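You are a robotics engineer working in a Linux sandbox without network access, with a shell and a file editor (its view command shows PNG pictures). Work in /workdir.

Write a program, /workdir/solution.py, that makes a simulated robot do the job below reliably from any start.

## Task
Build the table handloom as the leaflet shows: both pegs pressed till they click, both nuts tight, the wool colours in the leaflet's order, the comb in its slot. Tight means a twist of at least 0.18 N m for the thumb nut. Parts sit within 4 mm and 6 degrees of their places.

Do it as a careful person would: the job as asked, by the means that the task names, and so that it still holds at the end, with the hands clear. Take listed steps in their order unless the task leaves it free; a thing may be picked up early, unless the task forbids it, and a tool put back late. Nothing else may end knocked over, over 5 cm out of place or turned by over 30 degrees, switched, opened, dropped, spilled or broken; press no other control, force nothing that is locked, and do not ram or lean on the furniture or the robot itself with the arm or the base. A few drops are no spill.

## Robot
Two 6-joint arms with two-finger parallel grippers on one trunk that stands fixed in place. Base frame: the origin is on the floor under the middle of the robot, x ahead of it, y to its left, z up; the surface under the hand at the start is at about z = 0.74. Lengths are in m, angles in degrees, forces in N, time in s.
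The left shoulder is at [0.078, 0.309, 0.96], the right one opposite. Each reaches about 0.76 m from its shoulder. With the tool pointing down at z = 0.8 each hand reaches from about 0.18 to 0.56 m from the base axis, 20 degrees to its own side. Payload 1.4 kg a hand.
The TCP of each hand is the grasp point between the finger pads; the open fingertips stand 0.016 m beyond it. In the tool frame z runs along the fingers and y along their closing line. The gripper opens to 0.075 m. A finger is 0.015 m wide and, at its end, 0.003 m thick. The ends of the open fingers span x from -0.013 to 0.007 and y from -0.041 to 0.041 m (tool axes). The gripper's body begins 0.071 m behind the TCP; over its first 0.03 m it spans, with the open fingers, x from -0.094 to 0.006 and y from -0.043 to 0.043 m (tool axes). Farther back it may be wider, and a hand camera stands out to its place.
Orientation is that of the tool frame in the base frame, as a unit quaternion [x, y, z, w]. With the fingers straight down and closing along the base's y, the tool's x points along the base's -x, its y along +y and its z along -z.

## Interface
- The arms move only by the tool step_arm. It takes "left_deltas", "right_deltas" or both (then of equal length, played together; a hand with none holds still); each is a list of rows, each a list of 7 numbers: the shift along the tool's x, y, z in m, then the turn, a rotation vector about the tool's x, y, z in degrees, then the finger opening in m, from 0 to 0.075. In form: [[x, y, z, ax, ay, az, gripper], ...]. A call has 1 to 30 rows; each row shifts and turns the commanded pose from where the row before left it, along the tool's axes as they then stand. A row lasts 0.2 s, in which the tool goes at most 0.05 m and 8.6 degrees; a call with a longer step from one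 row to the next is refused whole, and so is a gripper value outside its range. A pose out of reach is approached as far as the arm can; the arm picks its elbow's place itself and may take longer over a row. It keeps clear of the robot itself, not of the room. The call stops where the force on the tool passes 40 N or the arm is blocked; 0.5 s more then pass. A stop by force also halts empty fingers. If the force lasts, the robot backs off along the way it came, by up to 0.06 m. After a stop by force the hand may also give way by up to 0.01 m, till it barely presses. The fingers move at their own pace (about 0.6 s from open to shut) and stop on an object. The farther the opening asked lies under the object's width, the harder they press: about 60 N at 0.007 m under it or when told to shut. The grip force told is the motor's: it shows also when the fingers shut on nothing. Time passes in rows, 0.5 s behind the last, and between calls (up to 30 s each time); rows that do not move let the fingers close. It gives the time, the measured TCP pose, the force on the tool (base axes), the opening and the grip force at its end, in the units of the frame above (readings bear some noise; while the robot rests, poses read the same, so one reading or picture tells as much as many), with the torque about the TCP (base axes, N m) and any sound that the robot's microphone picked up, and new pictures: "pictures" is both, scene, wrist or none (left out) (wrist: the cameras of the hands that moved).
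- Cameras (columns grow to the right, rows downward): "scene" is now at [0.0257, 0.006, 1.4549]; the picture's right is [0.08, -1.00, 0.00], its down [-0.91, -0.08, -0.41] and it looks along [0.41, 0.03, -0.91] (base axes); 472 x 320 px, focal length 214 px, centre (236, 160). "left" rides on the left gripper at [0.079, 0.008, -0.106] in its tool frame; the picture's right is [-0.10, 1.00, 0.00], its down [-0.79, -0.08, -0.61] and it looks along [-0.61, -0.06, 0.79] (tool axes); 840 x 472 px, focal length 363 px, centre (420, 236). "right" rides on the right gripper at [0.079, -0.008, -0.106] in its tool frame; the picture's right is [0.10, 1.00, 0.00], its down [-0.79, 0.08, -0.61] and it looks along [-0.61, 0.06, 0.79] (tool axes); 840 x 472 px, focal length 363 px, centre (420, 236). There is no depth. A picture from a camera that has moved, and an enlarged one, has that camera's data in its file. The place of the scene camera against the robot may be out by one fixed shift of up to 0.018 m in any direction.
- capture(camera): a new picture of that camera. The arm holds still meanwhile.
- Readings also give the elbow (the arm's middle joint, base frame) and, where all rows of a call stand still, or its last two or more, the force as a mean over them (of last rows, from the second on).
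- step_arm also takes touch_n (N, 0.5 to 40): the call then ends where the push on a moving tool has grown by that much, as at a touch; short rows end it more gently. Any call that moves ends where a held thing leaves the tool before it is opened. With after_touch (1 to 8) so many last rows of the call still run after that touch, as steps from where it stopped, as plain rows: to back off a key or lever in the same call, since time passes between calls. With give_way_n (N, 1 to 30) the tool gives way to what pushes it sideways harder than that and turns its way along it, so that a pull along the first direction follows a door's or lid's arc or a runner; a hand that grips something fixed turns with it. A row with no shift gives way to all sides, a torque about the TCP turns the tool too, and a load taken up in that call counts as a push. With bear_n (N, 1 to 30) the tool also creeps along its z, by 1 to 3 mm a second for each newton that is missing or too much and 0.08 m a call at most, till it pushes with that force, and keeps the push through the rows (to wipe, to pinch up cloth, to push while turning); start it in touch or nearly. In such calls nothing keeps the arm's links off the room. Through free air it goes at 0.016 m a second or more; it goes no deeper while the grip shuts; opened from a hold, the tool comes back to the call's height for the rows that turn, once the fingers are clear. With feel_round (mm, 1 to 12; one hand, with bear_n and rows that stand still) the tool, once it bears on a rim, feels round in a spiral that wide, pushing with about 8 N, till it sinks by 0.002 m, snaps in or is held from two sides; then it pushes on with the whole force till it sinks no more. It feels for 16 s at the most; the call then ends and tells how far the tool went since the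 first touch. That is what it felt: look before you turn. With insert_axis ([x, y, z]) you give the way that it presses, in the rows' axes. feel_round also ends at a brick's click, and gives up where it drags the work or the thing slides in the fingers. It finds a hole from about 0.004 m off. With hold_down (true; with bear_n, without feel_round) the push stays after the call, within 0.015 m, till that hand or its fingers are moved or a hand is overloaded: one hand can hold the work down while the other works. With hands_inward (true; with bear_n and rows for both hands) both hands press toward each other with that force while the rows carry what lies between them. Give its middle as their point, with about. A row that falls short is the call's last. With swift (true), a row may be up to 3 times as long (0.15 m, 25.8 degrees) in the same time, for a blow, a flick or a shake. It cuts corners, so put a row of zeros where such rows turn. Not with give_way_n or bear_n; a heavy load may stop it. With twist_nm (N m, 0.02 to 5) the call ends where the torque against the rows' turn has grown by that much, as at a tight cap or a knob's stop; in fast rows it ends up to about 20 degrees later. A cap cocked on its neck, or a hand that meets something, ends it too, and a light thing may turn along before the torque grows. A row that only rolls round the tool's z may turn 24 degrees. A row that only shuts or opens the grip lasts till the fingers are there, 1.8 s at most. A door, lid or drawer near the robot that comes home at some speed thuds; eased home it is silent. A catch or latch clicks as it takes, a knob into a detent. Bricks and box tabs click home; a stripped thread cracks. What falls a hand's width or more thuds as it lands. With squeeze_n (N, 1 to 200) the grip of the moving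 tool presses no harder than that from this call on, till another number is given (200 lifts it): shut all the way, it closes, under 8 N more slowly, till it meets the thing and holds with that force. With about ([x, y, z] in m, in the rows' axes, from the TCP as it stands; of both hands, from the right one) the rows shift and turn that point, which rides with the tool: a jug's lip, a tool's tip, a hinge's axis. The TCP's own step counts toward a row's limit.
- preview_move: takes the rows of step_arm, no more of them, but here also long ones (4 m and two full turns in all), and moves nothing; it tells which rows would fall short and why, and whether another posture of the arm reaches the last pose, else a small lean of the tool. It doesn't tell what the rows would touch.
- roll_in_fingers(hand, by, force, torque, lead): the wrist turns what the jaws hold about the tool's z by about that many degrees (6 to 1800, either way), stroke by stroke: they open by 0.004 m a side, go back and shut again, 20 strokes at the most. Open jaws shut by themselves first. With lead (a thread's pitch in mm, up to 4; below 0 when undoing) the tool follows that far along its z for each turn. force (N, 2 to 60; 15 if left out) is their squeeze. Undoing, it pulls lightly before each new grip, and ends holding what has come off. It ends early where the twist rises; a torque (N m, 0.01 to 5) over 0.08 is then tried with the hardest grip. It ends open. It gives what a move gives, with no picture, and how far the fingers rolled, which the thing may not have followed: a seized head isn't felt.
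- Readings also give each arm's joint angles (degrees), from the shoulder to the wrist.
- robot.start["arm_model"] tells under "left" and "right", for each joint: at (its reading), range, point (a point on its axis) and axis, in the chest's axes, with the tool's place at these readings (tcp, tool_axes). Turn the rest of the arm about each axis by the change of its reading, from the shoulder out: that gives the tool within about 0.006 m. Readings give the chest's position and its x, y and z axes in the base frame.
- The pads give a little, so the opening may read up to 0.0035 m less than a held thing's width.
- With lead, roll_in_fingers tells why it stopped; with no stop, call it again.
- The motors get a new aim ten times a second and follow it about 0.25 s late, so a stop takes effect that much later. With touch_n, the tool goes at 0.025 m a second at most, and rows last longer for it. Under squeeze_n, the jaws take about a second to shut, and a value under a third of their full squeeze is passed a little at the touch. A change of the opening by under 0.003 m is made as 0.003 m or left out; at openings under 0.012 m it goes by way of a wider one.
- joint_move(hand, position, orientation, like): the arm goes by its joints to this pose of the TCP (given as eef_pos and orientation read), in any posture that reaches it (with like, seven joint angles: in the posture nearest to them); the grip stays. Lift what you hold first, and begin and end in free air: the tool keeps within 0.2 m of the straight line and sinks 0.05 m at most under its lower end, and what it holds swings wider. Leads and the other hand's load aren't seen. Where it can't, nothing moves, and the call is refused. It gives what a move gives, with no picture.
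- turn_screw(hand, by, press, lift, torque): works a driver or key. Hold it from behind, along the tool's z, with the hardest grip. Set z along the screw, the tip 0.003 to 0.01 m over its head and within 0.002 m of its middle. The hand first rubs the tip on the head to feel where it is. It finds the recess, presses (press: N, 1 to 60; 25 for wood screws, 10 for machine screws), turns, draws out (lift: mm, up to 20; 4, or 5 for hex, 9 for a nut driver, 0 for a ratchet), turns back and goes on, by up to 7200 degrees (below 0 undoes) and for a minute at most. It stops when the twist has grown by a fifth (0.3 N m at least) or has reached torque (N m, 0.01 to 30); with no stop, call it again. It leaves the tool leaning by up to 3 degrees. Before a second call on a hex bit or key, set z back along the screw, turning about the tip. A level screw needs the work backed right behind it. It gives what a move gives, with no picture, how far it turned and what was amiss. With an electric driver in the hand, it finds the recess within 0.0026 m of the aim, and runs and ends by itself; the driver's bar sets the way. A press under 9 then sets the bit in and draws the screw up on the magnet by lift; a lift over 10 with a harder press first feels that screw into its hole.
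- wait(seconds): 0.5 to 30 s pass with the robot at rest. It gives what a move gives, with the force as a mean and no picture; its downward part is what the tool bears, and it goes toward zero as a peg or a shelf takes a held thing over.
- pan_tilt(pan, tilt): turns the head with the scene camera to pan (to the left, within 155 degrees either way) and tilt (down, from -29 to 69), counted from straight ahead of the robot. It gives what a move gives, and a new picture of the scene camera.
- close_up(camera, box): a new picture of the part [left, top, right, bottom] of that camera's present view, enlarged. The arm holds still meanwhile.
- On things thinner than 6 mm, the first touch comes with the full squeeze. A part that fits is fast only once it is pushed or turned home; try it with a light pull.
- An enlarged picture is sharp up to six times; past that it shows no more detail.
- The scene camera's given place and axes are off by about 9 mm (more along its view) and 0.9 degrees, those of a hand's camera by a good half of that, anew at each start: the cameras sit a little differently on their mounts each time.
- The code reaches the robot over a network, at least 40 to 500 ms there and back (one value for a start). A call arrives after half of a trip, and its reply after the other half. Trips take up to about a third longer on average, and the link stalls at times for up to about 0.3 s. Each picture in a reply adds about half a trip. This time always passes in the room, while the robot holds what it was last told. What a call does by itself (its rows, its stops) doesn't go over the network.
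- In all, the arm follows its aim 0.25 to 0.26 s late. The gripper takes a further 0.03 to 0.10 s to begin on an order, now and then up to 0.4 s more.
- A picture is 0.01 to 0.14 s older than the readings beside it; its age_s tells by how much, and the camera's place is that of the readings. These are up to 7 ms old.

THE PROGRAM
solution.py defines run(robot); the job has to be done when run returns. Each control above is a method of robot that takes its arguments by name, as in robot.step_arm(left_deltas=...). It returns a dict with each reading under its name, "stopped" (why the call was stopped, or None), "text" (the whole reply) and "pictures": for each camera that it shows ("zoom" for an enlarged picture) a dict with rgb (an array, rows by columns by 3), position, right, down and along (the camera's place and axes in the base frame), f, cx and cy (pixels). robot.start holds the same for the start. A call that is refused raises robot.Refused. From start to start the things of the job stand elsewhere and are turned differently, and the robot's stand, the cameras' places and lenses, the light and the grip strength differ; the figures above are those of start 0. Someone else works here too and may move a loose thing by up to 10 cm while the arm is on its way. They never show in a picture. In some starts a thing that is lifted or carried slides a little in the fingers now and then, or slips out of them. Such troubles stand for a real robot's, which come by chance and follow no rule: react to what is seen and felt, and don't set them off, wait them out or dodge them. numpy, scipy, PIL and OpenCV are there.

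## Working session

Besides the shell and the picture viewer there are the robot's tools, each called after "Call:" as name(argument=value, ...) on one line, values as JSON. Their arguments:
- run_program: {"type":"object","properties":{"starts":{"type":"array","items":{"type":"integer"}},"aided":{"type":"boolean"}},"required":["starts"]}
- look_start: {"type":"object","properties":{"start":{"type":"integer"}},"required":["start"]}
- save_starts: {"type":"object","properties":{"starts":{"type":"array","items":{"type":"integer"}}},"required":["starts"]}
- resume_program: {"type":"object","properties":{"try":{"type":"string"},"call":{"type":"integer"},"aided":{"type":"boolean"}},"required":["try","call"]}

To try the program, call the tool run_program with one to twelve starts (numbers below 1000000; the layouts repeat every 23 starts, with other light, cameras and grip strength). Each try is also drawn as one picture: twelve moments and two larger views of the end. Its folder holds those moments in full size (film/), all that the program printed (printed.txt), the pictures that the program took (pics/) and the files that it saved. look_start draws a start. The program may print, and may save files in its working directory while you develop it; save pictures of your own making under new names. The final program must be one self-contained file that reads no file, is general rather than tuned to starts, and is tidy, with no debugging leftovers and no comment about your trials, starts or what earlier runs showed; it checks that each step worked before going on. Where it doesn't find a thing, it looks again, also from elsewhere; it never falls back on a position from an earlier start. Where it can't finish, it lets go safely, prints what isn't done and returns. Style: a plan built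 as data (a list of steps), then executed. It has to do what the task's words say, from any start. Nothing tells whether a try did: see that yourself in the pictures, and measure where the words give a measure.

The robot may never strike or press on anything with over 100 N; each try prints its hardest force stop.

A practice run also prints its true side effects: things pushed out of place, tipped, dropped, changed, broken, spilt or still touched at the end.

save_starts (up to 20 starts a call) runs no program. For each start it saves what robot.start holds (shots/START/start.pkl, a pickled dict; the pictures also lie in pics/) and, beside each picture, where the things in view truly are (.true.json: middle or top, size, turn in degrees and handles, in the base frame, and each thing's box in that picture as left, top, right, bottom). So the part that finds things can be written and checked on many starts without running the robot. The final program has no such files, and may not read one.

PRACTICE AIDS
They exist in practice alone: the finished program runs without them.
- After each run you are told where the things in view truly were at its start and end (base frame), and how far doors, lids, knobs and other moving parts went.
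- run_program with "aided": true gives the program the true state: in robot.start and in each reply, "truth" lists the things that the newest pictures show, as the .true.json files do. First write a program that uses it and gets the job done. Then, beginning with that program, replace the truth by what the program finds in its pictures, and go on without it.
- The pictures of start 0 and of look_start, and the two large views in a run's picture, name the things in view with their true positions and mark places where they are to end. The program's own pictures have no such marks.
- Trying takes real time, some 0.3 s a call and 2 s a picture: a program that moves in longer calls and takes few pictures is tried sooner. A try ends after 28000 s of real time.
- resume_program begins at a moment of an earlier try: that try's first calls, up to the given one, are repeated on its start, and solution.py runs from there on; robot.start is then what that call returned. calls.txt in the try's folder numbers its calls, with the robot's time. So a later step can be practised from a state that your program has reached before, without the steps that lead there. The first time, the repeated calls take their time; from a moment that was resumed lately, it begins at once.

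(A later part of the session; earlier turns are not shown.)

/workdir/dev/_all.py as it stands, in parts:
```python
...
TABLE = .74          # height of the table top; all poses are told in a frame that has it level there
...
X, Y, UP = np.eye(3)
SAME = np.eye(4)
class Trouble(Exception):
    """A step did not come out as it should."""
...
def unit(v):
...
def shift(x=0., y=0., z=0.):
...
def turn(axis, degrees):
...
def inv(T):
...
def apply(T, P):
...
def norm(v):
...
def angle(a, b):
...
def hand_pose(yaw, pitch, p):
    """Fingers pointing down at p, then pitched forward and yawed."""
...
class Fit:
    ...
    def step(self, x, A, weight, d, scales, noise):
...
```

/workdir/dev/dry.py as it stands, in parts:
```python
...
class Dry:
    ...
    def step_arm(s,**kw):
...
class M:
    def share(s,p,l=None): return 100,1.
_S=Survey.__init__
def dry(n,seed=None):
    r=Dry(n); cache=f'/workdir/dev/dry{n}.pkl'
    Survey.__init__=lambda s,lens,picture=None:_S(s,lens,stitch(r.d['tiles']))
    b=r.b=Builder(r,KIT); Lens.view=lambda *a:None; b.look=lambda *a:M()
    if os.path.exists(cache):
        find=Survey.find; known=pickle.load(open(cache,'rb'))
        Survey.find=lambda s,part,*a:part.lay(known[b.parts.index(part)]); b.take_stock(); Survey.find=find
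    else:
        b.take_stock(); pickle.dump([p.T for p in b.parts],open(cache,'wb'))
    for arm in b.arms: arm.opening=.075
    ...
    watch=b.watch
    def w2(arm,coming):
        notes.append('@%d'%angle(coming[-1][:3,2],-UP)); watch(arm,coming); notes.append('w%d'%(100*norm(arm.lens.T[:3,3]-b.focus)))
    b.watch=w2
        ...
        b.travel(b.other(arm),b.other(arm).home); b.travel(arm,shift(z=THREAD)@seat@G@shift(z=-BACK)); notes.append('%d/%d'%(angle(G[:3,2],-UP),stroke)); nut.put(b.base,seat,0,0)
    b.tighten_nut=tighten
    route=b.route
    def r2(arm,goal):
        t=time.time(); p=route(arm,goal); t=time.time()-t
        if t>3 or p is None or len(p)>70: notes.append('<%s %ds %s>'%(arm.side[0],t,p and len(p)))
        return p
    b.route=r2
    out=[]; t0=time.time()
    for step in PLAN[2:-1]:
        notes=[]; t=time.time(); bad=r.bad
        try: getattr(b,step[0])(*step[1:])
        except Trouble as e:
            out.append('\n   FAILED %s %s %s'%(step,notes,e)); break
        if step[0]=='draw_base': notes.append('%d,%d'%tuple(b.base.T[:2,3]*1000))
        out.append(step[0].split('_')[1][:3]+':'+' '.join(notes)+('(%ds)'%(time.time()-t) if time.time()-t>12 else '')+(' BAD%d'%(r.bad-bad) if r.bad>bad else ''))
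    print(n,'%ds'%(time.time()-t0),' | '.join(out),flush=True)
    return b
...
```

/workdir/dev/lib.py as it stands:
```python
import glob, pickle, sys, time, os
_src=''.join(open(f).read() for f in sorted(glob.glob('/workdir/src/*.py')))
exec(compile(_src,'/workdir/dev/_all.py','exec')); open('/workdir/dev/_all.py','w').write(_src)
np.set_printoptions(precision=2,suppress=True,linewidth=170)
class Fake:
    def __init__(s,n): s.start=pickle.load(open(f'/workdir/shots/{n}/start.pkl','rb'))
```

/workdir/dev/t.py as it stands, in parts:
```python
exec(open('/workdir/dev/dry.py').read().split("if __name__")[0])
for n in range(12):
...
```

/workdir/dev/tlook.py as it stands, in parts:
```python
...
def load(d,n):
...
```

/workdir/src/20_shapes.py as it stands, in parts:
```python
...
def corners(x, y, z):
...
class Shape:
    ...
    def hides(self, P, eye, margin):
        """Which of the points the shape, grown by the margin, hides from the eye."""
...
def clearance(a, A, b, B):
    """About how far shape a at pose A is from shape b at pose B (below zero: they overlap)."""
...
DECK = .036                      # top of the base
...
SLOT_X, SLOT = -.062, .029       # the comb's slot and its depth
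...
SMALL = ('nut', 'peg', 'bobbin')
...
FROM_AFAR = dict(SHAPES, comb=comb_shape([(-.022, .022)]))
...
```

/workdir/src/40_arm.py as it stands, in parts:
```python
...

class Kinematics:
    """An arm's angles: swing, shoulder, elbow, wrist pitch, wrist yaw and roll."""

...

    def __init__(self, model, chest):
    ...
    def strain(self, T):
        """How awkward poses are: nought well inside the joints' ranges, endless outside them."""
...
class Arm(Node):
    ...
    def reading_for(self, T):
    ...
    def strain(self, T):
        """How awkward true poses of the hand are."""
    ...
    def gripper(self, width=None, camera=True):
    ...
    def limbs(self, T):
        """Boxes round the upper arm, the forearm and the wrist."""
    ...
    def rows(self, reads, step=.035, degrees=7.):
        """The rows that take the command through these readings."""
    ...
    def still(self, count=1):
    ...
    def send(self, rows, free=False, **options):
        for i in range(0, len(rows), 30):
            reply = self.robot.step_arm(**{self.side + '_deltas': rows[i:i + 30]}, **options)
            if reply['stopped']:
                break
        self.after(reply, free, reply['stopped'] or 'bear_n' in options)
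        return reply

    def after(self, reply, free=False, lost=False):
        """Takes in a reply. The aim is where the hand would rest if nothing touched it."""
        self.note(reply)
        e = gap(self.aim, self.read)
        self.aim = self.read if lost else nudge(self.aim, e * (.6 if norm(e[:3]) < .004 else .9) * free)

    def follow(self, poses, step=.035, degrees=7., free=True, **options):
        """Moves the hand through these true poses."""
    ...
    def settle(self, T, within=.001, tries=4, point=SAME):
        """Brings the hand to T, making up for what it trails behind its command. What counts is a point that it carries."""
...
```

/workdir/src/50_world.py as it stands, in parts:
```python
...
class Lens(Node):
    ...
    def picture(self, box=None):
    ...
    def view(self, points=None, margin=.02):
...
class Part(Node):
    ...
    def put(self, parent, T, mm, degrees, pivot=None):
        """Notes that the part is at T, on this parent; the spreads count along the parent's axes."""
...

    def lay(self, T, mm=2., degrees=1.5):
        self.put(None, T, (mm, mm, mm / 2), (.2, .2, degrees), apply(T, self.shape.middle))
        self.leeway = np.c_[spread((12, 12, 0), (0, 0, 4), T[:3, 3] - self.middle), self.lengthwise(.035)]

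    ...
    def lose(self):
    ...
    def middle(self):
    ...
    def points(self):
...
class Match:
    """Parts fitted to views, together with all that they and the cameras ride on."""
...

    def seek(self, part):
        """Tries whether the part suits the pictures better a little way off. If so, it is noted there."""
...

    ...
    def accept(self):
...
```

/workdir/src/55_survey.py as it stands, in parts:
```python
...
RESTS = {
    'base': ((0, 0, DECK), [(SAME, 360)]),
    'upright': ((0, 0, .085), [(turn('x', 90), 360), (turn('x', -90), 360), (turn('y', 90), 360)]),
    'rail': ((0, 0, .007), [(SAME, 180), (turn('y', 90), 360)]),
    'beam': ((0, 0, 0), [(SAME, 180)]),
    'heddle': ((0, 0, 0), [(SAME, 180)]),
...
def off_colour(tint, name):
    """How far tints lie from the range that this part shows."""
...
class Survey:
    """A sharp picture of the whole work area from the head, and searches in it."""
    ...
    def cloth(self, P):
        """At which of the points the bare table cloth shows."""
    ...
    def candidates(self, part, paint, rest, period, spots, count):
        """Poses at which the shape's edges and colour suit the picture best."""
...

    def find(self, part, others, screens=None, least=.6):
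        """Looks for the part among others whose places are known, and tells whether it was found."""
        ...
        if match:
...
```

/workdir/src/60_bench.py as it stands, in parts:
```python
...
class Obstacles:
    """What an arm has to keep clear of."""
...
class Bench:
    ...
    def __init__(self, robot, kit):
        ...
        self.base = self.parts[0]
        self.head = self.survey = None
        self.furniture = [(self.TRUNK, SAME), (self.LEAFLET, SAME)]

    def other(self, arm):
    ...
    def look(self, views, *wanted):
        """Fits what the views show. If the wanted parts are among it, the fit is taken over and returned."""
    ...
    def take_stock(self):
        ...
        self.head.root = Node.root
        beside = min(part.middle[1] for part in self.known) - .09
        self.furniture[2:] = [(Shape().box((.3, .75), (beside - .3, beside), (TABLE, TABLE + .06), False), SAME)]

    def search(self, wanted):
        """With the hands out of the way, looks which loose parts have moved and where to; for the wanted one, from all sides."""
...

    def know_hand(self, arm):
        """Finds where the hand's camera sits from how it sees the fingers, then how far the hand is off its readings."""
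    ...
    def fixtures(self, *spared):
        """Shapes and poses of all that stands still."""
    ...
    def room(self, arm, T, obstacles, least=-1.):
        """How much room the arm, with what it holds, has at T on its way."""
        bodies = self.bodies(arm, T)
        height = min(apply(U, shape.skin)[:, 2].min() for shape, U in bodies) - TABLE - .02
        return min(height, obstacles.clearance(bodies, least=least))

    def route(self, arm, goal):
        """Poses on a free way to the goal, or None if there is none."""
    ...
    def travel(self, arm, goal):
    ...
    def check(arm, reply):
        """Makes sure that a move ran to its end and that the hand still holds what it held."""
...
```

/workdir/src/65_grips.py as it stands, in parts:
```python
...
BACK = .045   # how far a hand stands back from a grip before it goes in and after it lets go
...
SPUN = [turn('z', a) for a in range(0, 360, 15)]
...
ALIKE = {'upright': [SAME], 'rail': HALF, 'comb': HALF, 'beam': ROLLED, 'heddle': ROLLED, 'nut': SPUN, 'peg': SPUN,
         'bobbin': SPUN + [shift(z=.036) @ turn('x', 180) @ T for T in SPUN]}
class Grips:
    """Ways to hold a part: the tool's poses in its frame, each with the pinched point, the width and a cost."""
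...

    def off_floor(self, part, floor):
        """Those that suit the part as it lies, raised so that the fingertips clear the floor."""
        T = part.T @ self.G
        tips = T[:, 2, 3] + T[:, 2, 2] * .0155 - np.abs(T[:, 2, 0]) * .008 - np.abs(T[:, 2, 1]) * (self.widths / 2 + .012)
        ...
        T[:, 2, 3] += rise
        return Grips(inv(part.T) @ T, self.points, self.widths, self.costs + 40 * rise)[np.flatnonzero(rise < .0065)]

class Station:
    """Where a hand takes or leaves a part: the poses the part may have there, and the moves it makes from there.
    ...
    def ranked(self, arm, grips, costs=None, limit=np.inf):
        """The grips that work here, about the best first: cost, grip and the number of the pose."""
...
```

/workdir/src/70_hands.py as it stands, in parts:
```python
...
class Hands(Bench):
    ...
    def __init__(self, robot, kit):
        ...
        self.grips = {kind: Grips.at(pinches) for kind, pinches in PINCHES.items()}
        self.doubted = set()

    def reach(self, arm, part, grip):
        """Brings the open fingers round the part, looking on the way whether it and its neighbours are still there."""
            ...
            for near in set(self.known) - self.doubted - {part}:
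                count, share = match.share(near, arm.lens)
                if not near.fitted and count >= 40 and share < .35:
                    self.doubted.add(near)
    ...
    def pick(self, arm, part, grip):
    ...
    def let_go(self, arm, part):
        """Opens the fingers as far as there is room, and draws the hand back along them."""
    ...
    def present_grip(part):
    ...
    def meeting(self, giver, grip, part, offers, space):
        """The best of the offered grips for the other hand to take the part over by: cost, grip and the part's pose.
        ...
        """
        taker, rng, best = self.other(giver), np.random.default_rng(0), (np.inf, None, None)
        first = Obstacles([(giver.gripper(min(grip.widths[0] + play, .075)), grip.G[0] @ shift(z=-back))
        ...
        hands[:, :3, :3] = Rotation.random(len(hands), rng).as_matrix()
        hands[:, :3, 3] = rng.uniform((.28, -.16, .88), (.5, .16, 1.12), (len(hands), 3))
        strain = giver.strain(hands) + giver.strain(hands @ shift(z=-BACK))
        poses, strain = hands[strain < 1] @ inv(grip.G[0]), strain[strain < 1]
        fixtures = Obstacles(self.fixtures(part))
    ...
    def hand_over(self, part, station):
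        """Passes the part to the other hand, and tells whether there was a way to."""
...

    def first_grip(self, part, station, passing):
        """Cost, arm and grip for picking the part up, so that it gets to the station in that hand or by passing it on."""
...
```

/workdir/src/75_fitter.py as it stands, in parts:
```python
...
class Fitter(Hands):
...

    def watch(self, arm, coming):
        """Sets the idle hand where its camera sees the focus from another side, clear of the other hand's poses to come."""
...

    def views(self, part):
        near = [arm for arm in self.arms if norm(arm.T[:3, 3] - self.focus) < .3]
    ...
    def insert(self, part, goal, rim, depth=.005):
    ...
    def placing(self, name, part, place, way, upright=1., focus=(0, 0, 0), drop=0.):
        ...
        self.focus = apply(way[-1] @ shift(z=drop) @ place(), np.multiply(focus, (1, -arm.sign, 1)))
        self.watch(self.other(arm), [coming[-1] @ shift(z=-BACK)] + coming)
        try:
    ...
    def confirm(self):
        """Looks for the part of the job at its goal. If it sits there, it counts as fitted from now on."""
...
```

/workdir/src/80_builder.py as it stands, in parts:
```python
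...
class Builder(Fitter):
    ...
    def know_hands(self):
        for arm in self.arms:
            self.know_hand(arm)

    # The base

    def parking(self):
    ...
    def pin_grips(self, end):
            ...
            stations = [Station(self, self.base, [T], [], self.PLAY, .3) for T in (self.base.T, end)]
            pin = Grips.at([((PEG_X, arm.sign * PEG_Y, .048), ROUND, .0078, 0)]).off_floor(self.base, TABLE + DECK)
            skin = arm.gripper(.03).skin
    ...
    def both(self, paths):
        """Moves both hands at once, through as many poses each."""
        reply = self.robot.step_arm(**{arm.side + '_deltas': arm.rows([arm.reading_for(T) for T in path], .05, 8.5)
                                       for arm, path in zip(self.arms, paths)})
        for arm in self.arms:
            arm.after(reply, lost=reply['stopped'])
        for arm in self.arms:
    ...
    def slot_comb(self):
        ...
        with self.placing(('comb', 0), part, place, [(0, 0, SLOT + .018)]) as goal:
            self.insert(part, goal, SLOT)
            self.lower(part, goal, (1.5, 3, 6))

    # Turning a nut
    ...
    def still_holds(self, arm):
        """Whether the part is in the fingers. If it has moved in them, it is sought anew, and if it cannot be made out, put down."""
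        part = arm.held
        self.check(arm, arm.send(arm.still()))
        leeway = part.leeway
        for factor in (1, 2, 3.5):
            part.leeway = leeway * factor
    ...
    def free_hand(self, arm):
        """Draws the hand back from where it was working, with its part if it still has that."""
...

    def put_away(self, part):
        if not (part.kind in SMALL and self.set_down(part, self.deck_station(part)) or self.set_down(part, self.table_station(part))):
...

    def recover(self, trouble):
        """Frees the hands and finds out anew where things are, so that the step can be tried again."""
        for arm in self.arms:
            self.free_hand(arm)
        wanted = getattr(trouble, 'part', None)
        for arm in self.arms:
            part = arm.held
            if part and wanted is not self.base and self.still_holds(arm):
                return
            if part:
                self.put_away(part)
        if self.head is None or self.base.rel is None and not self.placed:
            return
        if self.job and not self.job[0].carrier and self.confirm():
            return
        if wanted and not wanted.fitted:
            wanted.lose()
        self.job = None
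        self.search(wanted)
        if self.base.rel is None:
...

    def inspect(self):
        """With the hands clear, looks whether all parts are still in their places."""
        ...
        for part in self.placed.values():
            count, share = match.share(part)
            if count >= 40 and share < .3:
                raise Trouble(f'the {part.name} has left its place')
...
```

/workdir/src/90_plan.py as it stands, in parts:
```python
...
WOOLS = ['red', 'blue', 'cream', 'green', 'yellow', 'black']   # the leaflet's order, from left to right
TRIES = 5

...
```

```bash
cd /workdir && mkdir -p dev/old && cp -r src dev/old/src028 && python - <<'E'
def sub(f,a,b,n=1):
    s=open('src/'+f).read(); assert s.count(a)>=1,(f,a); open('src/'+f,'w').write(s.replace(a,b) if n==0 else s.replace(a,b,n))
def between(f,a,b,new):
    s=open('src/'+f).read(); i=s.index(a); j=s.index(b,i) if b else len(s); open('src/'+f,'w').write(s[:i]+new+s[j:])

# arms
sub('40_arm.py','''class Kinematics:''','''def run_rows(robot, **arguments):
    """A call of step_arm in which a row that falls short counts as a stop."""
    reply = robot.step_arm(**arguments)
    short = re.search('out of reach.*', reply['text'])
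    return dict(reply, stopped=reply['stopped'] or short and short[0])


class Kinematics:''')
sub('40_arm.py',"self.robot.step_arm(**{self.side + '_deltas': rows[i:i + 30]}, **options)","run_rows(self.robot, **{self.side + '_deltas': rows[i:i + 30]}, **options)")
sub('40_arm.py',"self.after(reply, free, reply['stopped'] or 'bear_n' in options)","self.after(reply, free)")
sub('40_arm.py',"def after(self, reply, free=False, lost=False):","def after(self, reply, free=False):")
sub('40_arm.py',"self.aim = self.read if lost else","self.aim = self.read if reply['stopped'] else")
sub('80_builder.py',"""self.robot.step_arm(**{arm.side + '_deltas': arm.rows([arm.reading_for(T) for T in path], .05, 8.5)
                                       for arm, path in zip(self.arms, paths)})""","""run_rows(self.robot, **{arm.side + '_deltas': arm.rows([arm.reading_for(T) for T in path], .05, 8.5)
                                        for arm, path in zip(self.arms, paths)})""")
sub('80_builder.py',"arm.after(reply, lost=reply['stopped'])","arm.after(reply)")

# parts
sub('50_world.py','''    def lay(self, T, mm=2., degrees=1.5):
        self.put(None, T, (mm, mm, mm / 2), (.2, .2, degrees), apply(T, self.shape.middle))''','''    def lay(self, T, mm=2., degrees=1.5, tilt=.2):
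        self.put(None, T, (mm, mm, mm / 2), (tilt, tilt, degrees), apply(T, self.shape.middle))''')
sub('50_world.py','''    def seek(self, part):''','''    def misses(self, part, below, lens=None):
        count, share = self.share(part, lens)
        return count >= 40 and share < below

    def seek(self, part):''')

# survey
sub('55_survey.py',"(turn('x', -90), 360), (turn('y', 90), 360)]),","(turn('x', -90), 360), (turn('y', 90), 360), (turn('y', -90), 360)]),")
sub('55_survey.py',"[(SAME, 180), (turn('y', 90), 360)]),","[(SAME, 180), (turn('y', 90), 360), (turn('y', 118), 360)]),")
between('55_survey.py','    def find(self, part, others',None,'''    def guesses(self, part, others, screens):
        """For each way in which the part may lie among the others, a list of merits, poses and matches."""
        core, rests = RESTS[part.kind]
        paint = np.exp(-(off_colour(self.tints, part.colour) / .055) ** 2).astype(np.float32)
        decks = [None] + [other for other in others if other.kind == 'base']
        for nth, (deck, (R, period)) in enumerate(itertools.product(decks, rests)):
            x, y, z = apply(R, core)
            floor, found = apply(R, part.shape.skin)[:, 2].min(), []
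            spots = self.spots(part, paint, .003 if period else .002, z - floor, others, deck)
            for score, T in self.candidates(part, paint, shift(-x, -y, -floor) @ R, period, spots, 6):
                trial = Part(part.kind, shape=FROM_AFAR[part.kind])
                trial.put(None, T, (20, 20, 1.5), (.4, .4, 4), apply(T, core))
                match = Match([(self.view, trial)], screens, (12, 9, 6, 4, 2, 2) if part.kind == 'base' else (6, 4, 3, 2))
                count, share = match.share(trial)
                T = match.poses(match.x)[trial]
                if count > 25 and all(clearance(part.shape, T, other.shape, other.T) > -.004 for other in others):
                    found.append((share + .5 * (score - .8) - .1 * (nth > 0), T, match))
            yield sorted(found, key=lambda f: -f[0])

    def find(self, part, others, screens=None):
        """Looks for the part as it usually lies, and tells whether it was found."""
        for merit, T, match in next(self.guesses(part, others, screens))[:1]:
            if merit > .6:
                match.accept()
                part.lay(T)
                return True
        return False

    def near_edge(self, y):
        """How far ahead the table begins, about that far to the left."""
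        grid = self.grid(.005, TABLE)
        grid = grid[:, np.abs(grid[0, :, 1] - y) < .15]
        return grid[np.argmax(self.cloth(grid).mean(1) > .4), 0, 0]
''')

# bench
sub('60_bench.py','''        self.head = self.survey = None
''','''        self.head = self.survey = None
        self.edge = 0.   # how far ahead the table begins
''')
sub('60_bench.py','''        beside = min(''','''        self.edge = self.survey.near_edge(self.base.middle[1])
        beside = min(''')
between('60_bench.py','    def search(self, wanted):','    def know_hand(','''    def watch(self, arm, focus, eye, coming=()):
        """Sets the hand where its camera sees the focus from another side than that eye, clear of the other hand's poses to come."""
        other = self.other(arm)
        coming = list(coming) or [other.T]
        poses = [hand_pose(yaw, pitch, focus) @ shift(x, 0, -z) for yaw in range(-180, 180, 15) for pitch in range(-20, 80, 10)
                 for x, z in ((0, .08), (-.03, .11), (0, .14), (0, .2), (.02, .26))]
        x, y, z = apply(inv(arm.T), focus)
        staying = [arm.T] * int(.05 < z < .27 and -.03 < x < .02 and abs(y) < .06)
        poses = np.array(staying + poses)
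        eyes = (poses @ arm.lens.rel)[:, :3, 3]
        sights, distances = unit(eyes - focus), np.linalg.norm(eyes - focus, axis=1)
        costs = arm.strain(poses) + (sights @ unit(eye - focus)) ** 2 + 3 * (sights[:, 2] - .45) ** 2 + 3 * distances
        costs[:len(staying)] -= .4
        bodies = [body for T in coming for body in self.bodies(other, T, min(other.width + .02, .075))]
        obstacles, cloud = Obstacles(self.fixtures() + bodies), focus + np.array(corners((-.012, .012), (-.012, .012), (0, .015)))
        screens = self.fixtures() + [(other.gripper(), coming[-1])] + other.limbs(coming[-1])
        found = []
        for i in np.argsort(costs):
            if costs[i] >= min([9] + [cost + .2 for cost, _ in found]):
                break
            if self.room(arm, poses[i], obstacles, .02) >= .02:
                hidden = np.zeros(len(cloud), bool)
                for shape, T in screens + arm.limbs(poses[i])[:2]:
                    hidden |= shape.hides(apply(inv(T), cloud), apply(inv(T), eyes[i]), -.001)
                found.append((costs[i] + 2 * hidden.mean(), i))
        for _, i in sorted(found)[:3]:
            path = self.route(arm, poses[i])
            if path:
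                return self.check(arm, arm.follow(path))
        self.travel(arm, arm.home)

    def examine(self, part, poses):
        """Looks from near by whether the part lies in one of these poses, level or leaning, and notes the one that suits best."""
        part.lay(poses[0])
        focus = part.middle
        arm = self.arms[int(focus[1] < 0)]
        self.watch(arm, focus + UP * .01, self.head.T[:3, 3])
        views = [arm.lens.view(part.points, .06), self.head.view(part.points, .03)]
        part.lose()
        self.look([arm.lens.view(), views[1]])
        best = .66, None
        for T, tilt in itertools.product(poses, (.4, 6)):
            part.lay(T, 4 + tilt, 6, tilt)
            match = Match([(view, part) for view in views], self.screens)
            shares = [share for count, share in match.quality if count >= 20]
            best = max(best, (sum(shares) / max(len(shares), 1) - .01 * tilt, match.poses(match.x)[part]), key=lambda b: b[0])
        part.lose()
        if best[1] is not None:
            part.lay(best[1], 3, 3, 1.5)

    def find(self, part, survey):
        """Examines the likeliest places that the survey shows for a part that may lie any way."""
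        guesses = [guess for way in survey.guesses(part, self.known, self.screens) for guess in way[:3] if guess[0] > .3]
        poses = [T for _, T, _ in sorted(guesses, key=lambda guess: -guess[0])]
        for _ in range(3):
            if poses and part.rel is None:
                near = [norm(apply(T, part.shape.middle) - apply(poses[0], part.shape.middle)) < .05 for T in poses]
                self.examine(part, list(itertools.compress(poses, near))[:8])
                poses = [T for T, tried in zip(poses, near) if not tried]

    def search(self):
        """With the hands out of the way, looks which parts have moved. Lost ones are sought from the head, then from both sides."""
        for arm in self.arms:
            self.travel(arm, arm.home)
        self.survey, lost = Survey(self.head), lambda: [part for part in self.parts if part.rel is None]
        match = self.match([self.survey.view])
        loose = [part for part in self.known if not part.fitted and part is not self.base]
        if match.misses(self.base, .55):
            if not self.survey.find(self.base, []):
                raise Trouble('the base is not to be seen')
            match = self.look([self.survey.view])
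        for part in loose:
            if match.misses(part, .55):
                part.lose()
        for part in lost():
            self.find(part, self.survey)
        for (yaw, pitch, x, y), arm in itertools.product(((-70, 15, .47, .32), (0, 0, .3, .4), (-20, 30, .42, .15)), self.arms):
            if lost():
                self.travel(arm, hand_pose(yaw * arm.sign, pitch, (x, y * arm.sign, .95)))
                self.look([arm.lens.view()])
                survey = Survey(arm.lens, arm.lens.picture())
                for part in lost():
                    self.find(part, survey)
                self.travel(arm, arm.home)

''')
sub('60_bench.py','''        return min(height, obstacles.clearance(bodies, least=least))''','''        over_table = apply(T @ arm.held.rel, arm.held.shape.middle)[0] - self.edge - .03 if arm.held else np.inf
        return min(height, over_table, obstacles.clearance(bodies, least=least))''')
sub('60_bench.py','''"""How much room the arm, with what it holds, has at T on its way."""''','''"""How much room the arm has at T on its way. What it holds has to stay over the table."""''')
between('75_fitter.py','    def watch(self, arm, coming):','    def views(self, part):','')
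sub('75_fitter.py',"self.watch(self.other(arm), [coming[-1] @ shift(z=-BACK)] + coming)","self.watch(self.other(arm), self.focus, (coming[-1] @ arm.lens.rel)[:3, 3], [coming[-1] @ shift(z=-BACK)] + coming)")

# hands
sub('70_hands.py','''                count, share = match.share(near, arm.lens)
                if not near.fitted and count >= 40 and share < .35:''','''                if not near.fitted and match.misses(near, .35, arm.lens):''')
sub('70_hands.py',"        self.doubted = set()\n","        self.doubted = set()   # the parts that have been missed in passing\n        self.troubles = 0\n")
sub('70_hands.py',"np.random.default_rng(0), (np.inf, None, None)","np.random.default_rng(self.troubles), (np.inf, None, None)")
sub('70_hands.py',"rng.uniform((.28, -.16, .88), (.5, .16, 1.12), (len(hands), 3))","rng.uniform((self.edge + .06, -.16, .86), (.54, .16, 1.12), (len(hands), 3))")
sub('70_hands.py',"strain = giver.strain(hands) + giver.strain(hands @ shift(z=-BACK))\n        poses, strain = hands[strain < 1] @ inv(grip.G[0]), strain[strain < 1]",
 "strain = giver.strain(hands) + giver.strain(hands @ shift(z=-BACK))\n        poses, strain = hands[strain < 1] @ inv(grip.G[0]), (strain + 4 * (hands[:, 2, 3] - .86))[strain < 1]")
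between('70_hands.py','    def first_grip(',None,'''    def first_grip(self, part, T, station, passing=False):
        """Cost, arm and grip for picking the part up at T, so that it gets to the station in that hand or by passing it on."""
        source = Station(self, part, [T], [shift(z=BACK)], self.PLAY)
        grips, best = self.grips[part.kind].off_floor(T, apply(T, part.shape.skin)[:, 2].min()), (np.inf, None, None)
        for arm in self.arms:
            cost, grip, _ = station.best(arm, grips, source, best[0])
            if grip:
                best = cost, arm, grip
        for arm in self.arms if passing and best[0] > 2.5 else []:
            offers = self.offers(self.other(arm), part, station)
            for cost, crowding, grip, _ in itertools.islice(source.ranked(arm, grips), 25):
                if offers and 1.5 + cost + crowding + offers[0][0] < best[0]:
                    cost += 1.5 + crowding + self.meeting(arm, grip, part, offers, .008)[0]
                    if cost < best[0]:
                        best = cost, arm, grip
        return best

    # Setting parts down on the way

    def deck_spots(self):
        return apply(self.base.T, [(-.056, y, DECK) for y in (-.046, .046)])

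    def table_spots(self, part):
        """Where the part was picked up, and places near it where the cloth is bare."""
        grid, size = self.survey.grid(.01, TABLE), int(200 * part.shape.radius) + 3
        bare = cv2.erode(self.survey.cloth(grid).astype(np.uint8), np.ones((size, size), np.uint8), borderValue=0) > 0
        spots = grid[::4, ::4][(bare & (grid[..., 0] > self.edge + .06))[::4, ::4]]
        return [part.source, *spots[np.argsort(np.linalg.norm(spots - part.middle, axis=1))[:12]]]

    def lying(self, part, spots, ways=None):
        """The free poses in which the part can be laid on these spots, in so many of the ways that it may lie."""
        poses = []
        for R, period in RESTS[part.kind][1][:ways]:
            x, y, _ = apply(R, part.shape.middle)
            rest = shift(-x, -y, -apply(R, part.shape.skin)[:, 2].min()) @ R
            poses += [shift(*spot) @ T @ rest for spot in spots for T in (SPUN[::2] if period else [SAME])]
        others = Obstacles(self.fixtures(part, self.base))
        return [T for T in poses if others.clearance([(part.shape, T)], .01, .008) > .008]

    def halt(self, part, poses):
        """A station for setting the part down in one of these poses."""
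        return Station(self, part, np.reshape([T @ U for T in poses for U in ALIKE[part.kind][::2]], (-1, 4, 4)), [shift(z=.03)], .012)

    def set_down(self, part, station):
        """Puts the held part down at the station, and tells whether the hand could reach there."""
        arm = part.carrier
        _, grip, k = station.best(arm, self.present_grip(part))
        if grip:
            T = station.poses[k]
            self.travel(arm, shift(z=.03) @ T @ inv(part.rel))
            self.look([arm.lens.view()])
            arm.settle(shift(z=.01) @ T @ inv(part.rel), .0015, 3)
            self.check(arm, arm.follow([shift(z=-.002) @ T @ inv(part.rel)], .004, 2., free=False))
            part.lay(shift(*part.T[:2, 3] - T[:2, 3]) @ T, 3, 3)
            self.let_go(arm, part)
        return bool(grip)

    def put_away(self, part):
        if not any(self.set_down(part, self.halt(part, self.lying(part, self.table_spots(part), ways))) for ways in (1, None)):
            raise Trouble(f'the {part.name} cannot be put down')

    # Getting a part to its station

    def first_move(self, part, T, station):
        """Cost, arm, grip and halt for picking the part up at T. A small part may be stood on the base, to be taken anew."""
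        move = *self.first_grip(part, T, station, part.kind not in SMALL), None
        if part.kind in SMALL and move[0] > 3.5 and not self.stands_on_deck(part, T):
            deck = self.halt(part, self.lying(part, self.deck_spots(), 1))
            move = min(move, (*self.first_grip(part, T, deck), deck), key=lambda m: m[0])
        return move

    def stands_on_deck(self, part, T):
        return any((T @ U)[2, 2] > .9 and norm((T @ U)[:3, 3] - spot) < .015 for U in ALIKE[part.kind] for spot in self.deck_spots())

    def turning_move(self, part, station):
        """The like for a small part that lies the wrong way: its halt is to lay it so that there is a move from there."""
        part.source = np.r_[part.middle[:2], part.points[:, 2].min()]
        for spot in [*self.table_spots(part)[:7], *self.deck_spots()]:
            poses = [T for T in self.lying(part, [spot]) if self.first_grip(part, part.T, self.halt(part, [T]))[0] < 3]
            halt = self.halt(part, list(itertools.islice((T for T in poses if self.first_move(part, T, station)[0] < 4), 3)))
            cost, arm, grip = self.first_grip(part, part.T, halt)
            if grip:
                return cost, arm, grip, halt
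        return np.inf, None, None, None

    def fetch(self, part, station):
        """Gets the part into a hand that can bring it to the station, and tells in which of the poses there."""
        small = part.kind in SMALL
        for nth in range(5):
            halt = None
            if not part.carrier:
                move = self.first_move(part, part.T, station)
                if small and move[0] > 6:
                    move = min(move, self.turning_move(part, station), key=lambda m: m[0])
                _, arm, grip, halt = move
                if not grip:
                    break
                self.pick(arm, part, grip)
            cost, _, k = station.best(part.carrier, self.present_grip(part))
            if cost > 4 + nth and (halt and self.set_down(part, halt) or not small and self.hand_over(part, station)):
                continue
            if cost < np.inf:
                return k
            self.put_away(part)
        raise Trouble(f'no hand can bring the {part.name} to its place')
''')
sub('65_grips.py','''    def off_floor(self, part, floor):
        """Those that suit the part as it lies, raised so that the fingertips clear the floor."""
        T = part.T @ self.G''','''    def off_floor(self, lying, floor):
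        """Those that suit the part at this pose, raised so that the fingertips clear the floor."""
        T = lying @ self.G''')
sub('65_grips.py',"Grips(inv(part.T) @ T,","Grips(inv(lying) @ T,")
sub('80_builder.py',".off_floor(self.base, TABLE + DECK)",".off_floor(self.base.T, TABLE + DECK)")

# builder
sub('80_builder.py','''            self.know_hand(arm)
''','''            self.know_hand(arm)
        if len(self.known) < len(self.parts):
            self.search()
''')
sub('80_builder.py','''            self.insert(part, goal, SLOT)
''','''            self.insert(part, goal, SLOT)
            self.insert(part, goal, SPINE, SPINE)
''')
sub('20_shapes.py','''SEATS = ''','''SPINE = .004                     # how far the comb's spine, which is stouter than its teeth, goes into the slot
SEATS = ''')
sub('80_builder.py','''        part = arm.held
        if part and not arm.holding:''','''        part = arm.held
        if part:
            arm.send(arm.still(4))
        if part and not arm.holding:''')
sub('80_builder.py','''        self.check(arm, arm.send(arm.still()))
        leeway''','''        leeway''')
between('80_builder.py','    def put_away(self, part):','    def inspect(','''    def recover(self, trouble):
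        """Frees the hands and finds out anew where things are, so that the step can be tried again."""
        self.troubles += 1
        for arm in self.arms:
            self.free_hand(arm)
        missed = getattr(trouble, 'part', None)
        for arm in self.arms:
            if arm.held and missed is not self.base and self.still_holds(arm):
                return self.travel(self.other(arm), self.other(arm).home)
            if arm.held:
                self.put_away(arm.held)
        if self.base.rel is None or self.job and self.confirm():
            return
        if missed and missed is not self.base and not missed.fitted:
            missed.lose()
        self.job = None
        self.search()

''')
sub('80_builder.py','''            count, share = match.share(part)
            if count >= 40 and share < .3:''','''            if match.misses(part, .3):''')
sub('90_plan.py','TRIES = 5','TRIES = 8')
s=open('dev/dry.py').read()
s=s.replace("""    def w2(arm,coming):
        notes.append('@%d'%angle(coming[-1][:3,2],-UP)); watch(arm,coming);""","""    def w2(arm,focus,eye,coming):
        notes.append('@%d'%angle(coming[-1][:3,2],-UP)); watch(arm,focus,eye,coming);""")
open('dev/dry.py','w').write(s)
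E
python dev/build.py && nproc && (python dev/dry.py 0 2 4 6 8 10 > /tmp/d1.txt 2>&1 & python dev/dry.py 1 3 5 7 9 11 > /tmp/d2.txt 2>&1; wait; cat /tmp/d1.txt /tmp/d2.txt | sed -E 's/ w[0-9]+//g' | cut -c1-520)
```

```text
2
Traceback (most recent call last):
  File "/workdir/dev/dry.py", line 68, in <module>
    for n in sys.argv[1:]: dry(int(n))
                           ~~~^^^^^^^^
  File "/workdir/dev/dry.py", line 60, in dry
    try: getattr(b,step[0])(*step[1:])
         ~~~~~~~~~~~~~~~~~~^^^^^^^^^^^
  File "/workdir/dev/_all.py", line 2009, in draw_base
    self.reach(arm, base, grip)
    ~~~~~~~~~~^^^^^^^^^^^^^^^^^
  File "/workdir/dev/_all.py", line 1598, in reach
    if not near.fitted and match.misses(near, .35, arm.lens):
                           ^^^^^^^^^^^^
AttributeError: 'M' object has no attribute 'misses'
Traceback (most recent call last):
  File "/workdir/dev/dry.py", line 68, in <module>
    for n in sys.argv[1:]: dry(int(n))
                           ~~~^^^^^^^^
  File "/workdir/dev/dry.py", line 60, in dry
    try: getattr(b,step[0])(*step[1:])
         ~~~~~~~~~~~~~~~~~~^^^^^^^^^^^
  File "/workdir/dev/_all.py", line 2009, in draw_base
    self.reach(arm, base, grip)
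    ~~~~~~~~~~^^^^^^^^^^^^^^^^^
  File "/workdir/dev/_all.py", line 1598, in reach
    if not near.fitted and match.misses(near, .35, arm.lens):
                           ^^^^^^^^^^^^
AttributeError: 'M' object has no attribute 'misses'
```

```bash
cd /workdir && python - <<'E'
s=open('dev/dry.py').read()
s=s.replace("    def share(s,p,l=None): return 100,1.\n","    def share(s,p,l=None): return 100,1.\n    def misses(s,*a): return False\n")
open('dev/dry.py','w').write(s)
import pickle,numpy as np
for n in range(12):
    P=pickle.load(open(f'dev/dry{n}.pkl','rb')); print([tuple(int(round(v)) for v in P[i][2,:3]) for i in (10,11,12,13)],end=' ')
E
(python dev/dry.py 0 2 4 6 8 10 > /tmp/d1.txt 2>&1 & python dev/dry.py 1 3 5 7 9 11 > /tmp/d2.txt 2>&1; wait; cat /tmp/d1.txt /tmp/d2.txt | sed -E 's/ w[0-9]+//g' | cut -c1-520)
```

```text
[(0, 0, 1), (0, 1, 0), (0, 1, 0), (-1, 0, 0)] [(0, 0, 1), (0, 1, 0), (0, 1, 0), (-1, 0, 0)] [(0, 0, 1), (0, 1, 0), (0, 1, 0), (-1, 0, 0)] [(0, 0, 1), (0, 1, 0), (0, 1, 0), (-1, 0, 0)] [(0, 0, 1), (0, 1, 0), (0, 1, 0), (-1, 0, 0)] [(0, 0, 1), (0, 1, 0), (0, 1, 0), (-1, 0, 0)] [(0, 0, 1), (0, 1, 0), (0, 1, 0), (-1, 0, 0)] [(0, 0, 1), (0, 1, 0), (0, 1, 0), (-1, 0, 0)] [(0, 0, 1), (0, 1, 0), (0, 1, 0), (-1, 0, 0)] [(0, 0, 1), (0, 1, 0), (0, 1, 0), (-1, 0, 0)] [(0, 0, 1), (0, 1, 0), (0, 1, 0), (-1, 0, 0)] [(0, 0, 1), (0, 1, 0), (0, 1, 0), (-1, 0, 0)] 0 49s bas:l10 r19 375,17 | upr:l9 r58 @50 | upr:l29 r74 @9 | peg:r0 @0 | peg:r0 @0 | rod:r10 @45 | rod:r10 @45 | rod:r20 @20 | rai:l20 @19 | nut:l39 @39 | nut:10/96 | nut:l9 @10 | nut:9/96 | bob:r39 @40 | bob:r39 @39 | bob:r40 @40 | bob:r39 @40 | bob:r30 @30 | bob:r29 @29 | com:l9 r72 @0
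2 54s bas:l19 r19 375,0 | upr:l0 r79 @40 | upr:l0 r50 @10 | peg:r0 @0 <l 0s 80> | peg:r0 @0 | rod:r10 @45 | rod:r0 @44 | rod:r10 @10 | rai:l29 @30 | nut:l40 @39 | nut:10/96 | nut:l19 @19 | nut:9/96 | bob:r40 @39 | bob:r39 @40 | bob:r30 @30 | bob:r30 @29 | bob:r30 @30 | bob:r30 @29 | com:l10 r72 @0
4 53s bas:l19 r29 375,12 | upr:l9 r58 @49 | upr:l20 <r 4s 71> r58 @10 | peg:r0 @0 <l 1s 84> | peg:r0 @0 | rod:r10 <r 3s 65> @45 | rod:r0 @45 | rod:r20 @20 | rai:l30 @30 | nut:l39 @40 | nut:10/96 | nut:l9 @10 | nut:9/96 | bob:r39 @40 | bob:r39 @39 | bob:r40 @39 | bob:r29 @29 | bob:r29 @29 | bob:r29 @30 | com:l9 r72 @0
6 45s bas:l9 r39 375,83 | upr:l0 r83 @50 | upr:l29 r74 @10 | peg:r19 @19 | peg:r0 @0 | rod:r10 @45 | rod:r0 @45 | rod:<r 1s 76> r0 @45 | rai:l19 @19 | nut:l29 @29 | nut:19/96 | nut:r19 <r 0s 75> l19 @19 | nut:9/96 | bob:r39 @40 | bob:r39 @39 | bob:r39 @40 | bob:r39 @40 | bob:r39 @40 | bob:r39 @39 | com:l0 r88 @10
8 50s bas:l9 r39 375,63 | upr:l9 r65 @59 | upr:l29 r74 @10 | peg:r10 @9 | peg:r0 @0 | rod:r10 @45 | rod:r10 @45 | rod:r20 @19 | rai:l19 <r 0s 71> @19 | nut:l29 @29 | nut:19/96 | nut:l9 @10 | nut:9/96 | bob:r39 @40 | bob:r39 @40 | bob:r40 @40 | bob:r40 @40 | bob:r39 @40 | bob:r29 @30 | com:l0 r85 @10
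10 48s bas:l9 r30 375,14 | upr:l0 r79 @49 | upr:l30 r74 @10 | peg:r0 @0 <l 0s 85> | peg:r0 @0 | rod:r10 @45 | rod:r10 @45 | rod:r20 @19 | rai:l20 @19 | nut:l40 @39 | nut:10/96 | nut:l9 @10 | nut:9/96 | bob:r39 @40 | bob:r39 @39 | bob:r40 @39 | bob:r29 @30 | bob:r30 @30 | bob:r29 @30 | com:l9 r72 @0
1 57s bas:l0 r19 375,54 | upr:l9 r65 @59 | upr:l29 <r 3s 68> r74 @9 | peg:r0 <r 3s 49> @0 | peg:<r 0s 79> r0 @0 | rod:r10 <r 4s 69> @45 | rod:r0 @45 | rod:r20 @19 | rai:l20 @20 | nut:l29 @29 | nut:10/96 | nut:l9 @10 | nut:9/96 | bob:r39 @39 | bob:r39 @40 | bob:r40 @40 | bob:r39 @40 | bob:r40 @40 | bob:r29 @30 | com:l0 r78 @0
3 61s bas:l19 r30 399,0 | upr:l9 r58 @49 | upr:l9 <r 3s 71> r58 @10 | peg:r0 @0 <l 0s 72> | peg:r0 @0 | rod:r10 <r 4s 61> @45 | rod:<r 0s 72> r10 <r 4s 55> @45 | rod:r20 @20 | rai:l30 @29 | nut:l40 @39 | nut:10/96 | nut:l20 @19 | nut:9/96 | bob:r39 @40 | bob:r39 @39 | bob:r40 @39 | bob:r39 @39 | bob:r29 @29 | bob:r29 @29 | com:l0 r78 @0
5 53s bas:l19 r19 402,0 | upr:l19 r63 @49 | upr:l20 r67 @9 | peg:r0 @0 | peg:<r 1s 73> r0 @0 | rod:r20 <r 5s 58> @48 | rod:<r 0s 80> r9 @45 | rod:r20 @20 | rai:l30 @29 | nut:l39 @39 | nut:10/96 | nut:l19 @19 | nut:9/96 | bob:r39 @39 | bob:r39 @40 | bob:r40 @40 | bob:r39 @39 | bob:r40 @39 | bob:r39 @40 | com:l0 r78 @0
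7 52s bas:l29 r10 375,-23 | upr:l30 r74 @39 | upr:l30 r94 @19 | peg:r0 @0 <l 1s 86> | peg:r0 @0 | rod:r10 <r 1s 73> @45 | rod:r0 @45 | rod:r10 @10 | rai:l30 @29 | nut:l40 @40 | nut:10/96 | nut:l19 @20 | nut:9/96 | bob:r29 @29 | bob:r39 @40 | bob:r30 @29 | bob:r39 @40 | bob:r30 @30 | bob:r29 @29 | com:l9 r72 <r 3s 47> @0
9 52s bas:l9 r19 375,14 | upr:l0 r79 @50 | upr:l29 <r 3s 68> r74 @10 | peg:r0 @0 <l 0s 93> | peg:r0 @0 | rod:r10 @45 | rod:r9 @45 | rod:r20 @19 | rai:l20 @20 | nut:l39 @40 | nut:10/96 | nut:l9 @10 | nut:9/96 | bob:r39 @39 | bob:r39 @40 | bob:r40 @40 | bob:r29 @29 | bob:r30 @30 | bob:r29 @29 | com:l9 r72 @0
11 52s bas:l19 r39 399,33 | upr:l19 r63 @50 | upr:l29 r74 @9 | peg:r0 @0 | peg:r0 @0 | rod:r10 <r 3s 58> @45 | rod:r10 <r 4s 39> @45 | rod:r20 @19 | rai:l29 @29 | nut:l39 @40 | nut:19/96 | nut:l19 @20 | nut:9/96 | bob:r39 @40 | bob:r39 @40 | bob:r40 @40 | bob:r40 @39 | bob:r40 @39 | bob:r39 @39 | com:l0 r78 @0
```

```bash
cd /workdir && python - <<'E'
s=open('dev/dry.py').read()
s=s.replace("""        try: getattr(b,step[0])(*step[1:])
        except Trouble as e:
""","""        try:
            if seed is not None: fall(b,step,notes,rng)
            getattr(b,step[0])(*step[1:])
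        except Trouble as e:
            if seed is not None and b.fell and not b.fell[0].carrier:
                out.append('\\n   failed %s %s %s\\n'%(step,notes,e)); b.fell[0].lay(b.fell[1]); getattr(b,step[0])(*step[1:]); continue
""")
s=s.replace("    out=[]; t0=time.time()\n","    out=[]; t0=time.time(); rng=np.random.default_rng([n,seed or 0])\n")
s=s.replace("def dry(n,seed=None):","""KINDS=dict(stand_upright='upright',press_peg='peg',lay_rail='rail',set_nut='nut',set_bobbin='bobbin',slot_comb='comb')
def fall(b,step,notes,rng):
    b.fell=None; kind=step[1] if step[0]=='hang_rod' else KINDS.get(step[0])
    if not kind: return
    part=b.loose(kind,step[1] if kind=='bobbin' else None); rests=RESTS[kind][1]
    for _ in range(300):
        i=rng.integers(len(rests)) if kind not in SMALL else rng.integers(1,len(rests))
        spot=part.middle+(b.base.middle-part.middle)*rng.uniform(0,1)+rng.normal(size=3)*.04
        L=apply(inv(b.base.T),spot); spot[2]=TABLE+(DECK if abs(L[0])<.078 and abs(L[1])<.132 else 0)+.0005
        R=rests[i][0]; x,y,_=apply(R,part.shape.middle)
        T=shift(*spot)@turn('z',rng.uniform(0,360))@shift(-x,-y,-apply(R,part.shape.skin)[:,2].min())@R
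        if spot[0]>b.edge+.02 and Obstacles(b.fixtures(part)).clearance([(part.shape,T)])>0:
            b.fell=part,part.T; part.lay(T); notes.append('[%d %d,%d%s]'%(i,*apply(inv(b.base.T),spot)[:2]*1000,'D'*int(spot[2]>TABLE+.01))); return
def dry(n,seed=None):""")
s=s.replace("    for n in sys.argv[1:]: dry(int(n))","    for n in sys.argv[1:]: dry(*map(int,n.split(':')))")
open('dev/dry.py','w').write(s)
E
(timeout 560 python dev/dry.py 0:1 2:1 4:1 > /tmp/d1.txt 2>&1 & timeout 560 python dev/dry.py 1:1 3:1 5:1 > /tmp/d2.txt 2>&1; wait; cat /tmp/d1.txt /tmp/d2.txt | sed -E 's/ w[0-9]+//g; s/<[lr] [0-9]+s [0-9]+> ?//g' | cut -c1-900)
```

```text
0 100s bas:l10 r19 375,17 | upr:[2 42,120D] l29 @59 | upr:[3 37,-10D] l9 r72 @19 | peg:[1 0,-285] r19 r29 l0 @0 | peg:[1 -10,-184] r17 l50 @39(13s) | rod:[0 133,-130] r9 @45 | rod:[0 199,-212] r19 @48 | rod:[0 0,-228] r19 @19 | rai:[1 199,233] l29 r57 @19 | 
   failed ('set_nut', -1) ['[2 35,70D]'] no hand can bring the nut to its place
 | nut:10/96 | 
   failed ('set_nut', 1) ['[1 7,174]'] no hand can bring the nut to its place
 | nut:9/96 | bob:[1 225,-316] r17 @79 | 
   failed ('set_bobbin', 'blue', 1) ['[1 110,-79]'] no hand can bring the blue bobbin to its place
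 | bob:[1 94,-235] r14 @90 | bob:[1 178,-290] r19 r17 @79 | 
   failed ('set_bobbin', 'yellow', 4) ['[1 18,-129D]'] no hand can bring the yellow bobbin to its place
 | 
   failed ('set_bobbin', 'black', 5) ['[1 101,-108]'] no hand can bring the black bobbin to its place
 | com:[0 -33,297] l30 r87 @0
Traceback (most recent call last):
  File "/workdir/dev/dry.py", line 76, in dry
    getattr(b,step[0])(*step[1:])
    ~~~~~~~~~~~~~~~~~~^^^^^^^^^^^
  File "/workdir/dev/_all.py", line 2061, in set_nut
    with self.placing(('nut', side), part, place, [(0, 0, .022)]) as goal:
         ~~~~~~~~~~~~^^^^^^^^^^^^^^^^^^^^^^^^^^^^^^^^^^^^^^^^^^^^
  File "/workdir/dev/_all.py", line 1896, in placing
    turned = alike[self.fetch(part, station)]
                   ~~~~~~~~~~^^^^^^^^^^^^^^^
  File "/workdir/dev/_all.py", line 1805, in fetch
    raise Trouble(f'no hand can bring the {part.name} to its place')
Trouble: no hand can bring the nut to its place

During handling of the above exception, another exception occurred:

Traceback (most recent call last):
  File "/workdir/dev/dry.py", line 86, in <module>
    for n in sys.argv[1:]: dry(*map(int,n.split(':')))
                           ~~~^^^^^^^^^^^^^^^^^^^^^^^^
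  File "/workdir/dev/dry.py", line 79, in dry
    out.append('\n   failed %s %s %s\n'%(step,notes,e)); b.fell[0].lay(b.fell[1]); getattr(b,step[0])(*step[1:]); continue
                                                                                   ~~~~~~~~~~~~~~~~~~^^^^^^^^^^^
  File "/workdir/dev/_all.py", line 2061, in set_nut
    with self.placing(('nut', side), part, place, [(0, 0, .022)]) as goal:
         ~~~~~~~~~~~~^^^^^^^^^^^^^^^^^^^^^^^^^^^^^^^^^^^^^^^^^^^^
  File "/workdir/dev/_all.py", line 1896, in placing
    turned = alike[self.fetch(part, station)]
                   ~~~~~~~~~~^^^^^^^^^^^^^^^
  File "/workdir/dev/_all.py", line 1805, in fetch
    raise Trouble(f'no hand can bring the {part.name} to its place')
Trouble: no hand can bring the nut to its place
1 75s bas:l0 r19 375,54 | upr:[1 179,361] l19 r70 @60 | upr:[2 -46,23D] l10 @79 | peg:[1 27,-62D] l14 l40 @49 | peg:[1 -69,-216] r10 l29 r0 @0(13s) | 
   failed ('hang_rod', 'beam', 0) ['[0 56,-91D]'] no hand can bring the beam to its place
 | rod:[0 -63,-34D] r0 @45 | rod:[0 77,-113D] r49 @62 | rai:[2 76,255] l40 r54 @29 | nut:[2 67,215] l9 @80 | nut:10/96 | 
   failed ('set_nut', 1) ['[1 -42,265]'] no hand can bring the nut to its place
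 | nut:9/96 | bob:[1 140,-378] r17 r15 @90 | bob:[1 -22,-290] r17 @80 | bob:[1 -32,-19D] l30 @59 | bob:[1 126,-209] r9 r19 @70 | bob:[1 60,-335] r10 r9 @79 | bob:[1 94,-269] r29 @60 | com:[0 43,283] l0 r78 @0
3 71s bas:l19 r30 399,0 | 
   failed ('stand_upright', 1) ['[2 109,153]'] no hand can bring the upright to its place
 | upr:[0 136,439] l9 r58 @10 | peg:[1 -9,-32D] r0 l49 @40 | peg:[1 -49,-214] r17 r29 r0 @0 | rod:[0 39,-26D] r9 @45 | rod:[0 73,-174] r0 @45 | 
   failed ('hang_rod', 'beam', 2) ['[0 3,-149]'] no hand can bring the beam to its place
 | rai:[2 73,209] l33 r50 @30 | 
   failed ('set_nut', -1) ['[1 -62,369]'] no hand can bring the nut to its place
 | nut:10/96 | nut:[2 31,421] l19 @69 | nut:9/96 | bob:[1 137,-185] r9 @79 | bob:[1 46,-264] r17 @80 | bob:[1 86,-155] r17 @79 | bob:[1 231,-403] r29 r17 @80 | bob:[1 35,-243] r10 @79 | bob:[1 66,-251] r17 @79 | com:[0 13,203] l9 r81 @0
5 69s bas:l19 r19 402,0 | upr:[0 30,57D] l49 @40 | upr:[3 68,184] l0 r89 @9 | 
   failed ('press_peg', 1) ['[1 32,-54D]'] no hand can bring the peg to its place
 | peg:[1 -13,-204] r17 l50 @39 | rod:[0 20,5D] l10 @45 | rod:[0 65,-171] r0 @45 | rod:[0 114,-305] r19 @20 | rai:[1 148,138] l9 r38 @40 | nut:[2 37,277] l29 @59 | nut:10/96 | nut:[2 -30,266] l9 @80 | nut:9/96 | bob:[1 192,-175] r29 @59 | bob:[1 82,-235] r14 @90 | bob:[1 159,-417] r17 r29 @60 | bob:[1 147,-251] r9 r17 @80 | bob:[1 51,-231] r9 @79 | bob:[1 75,-245] r29 @59 | com:[0 1,315] l19 r84 @0
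```

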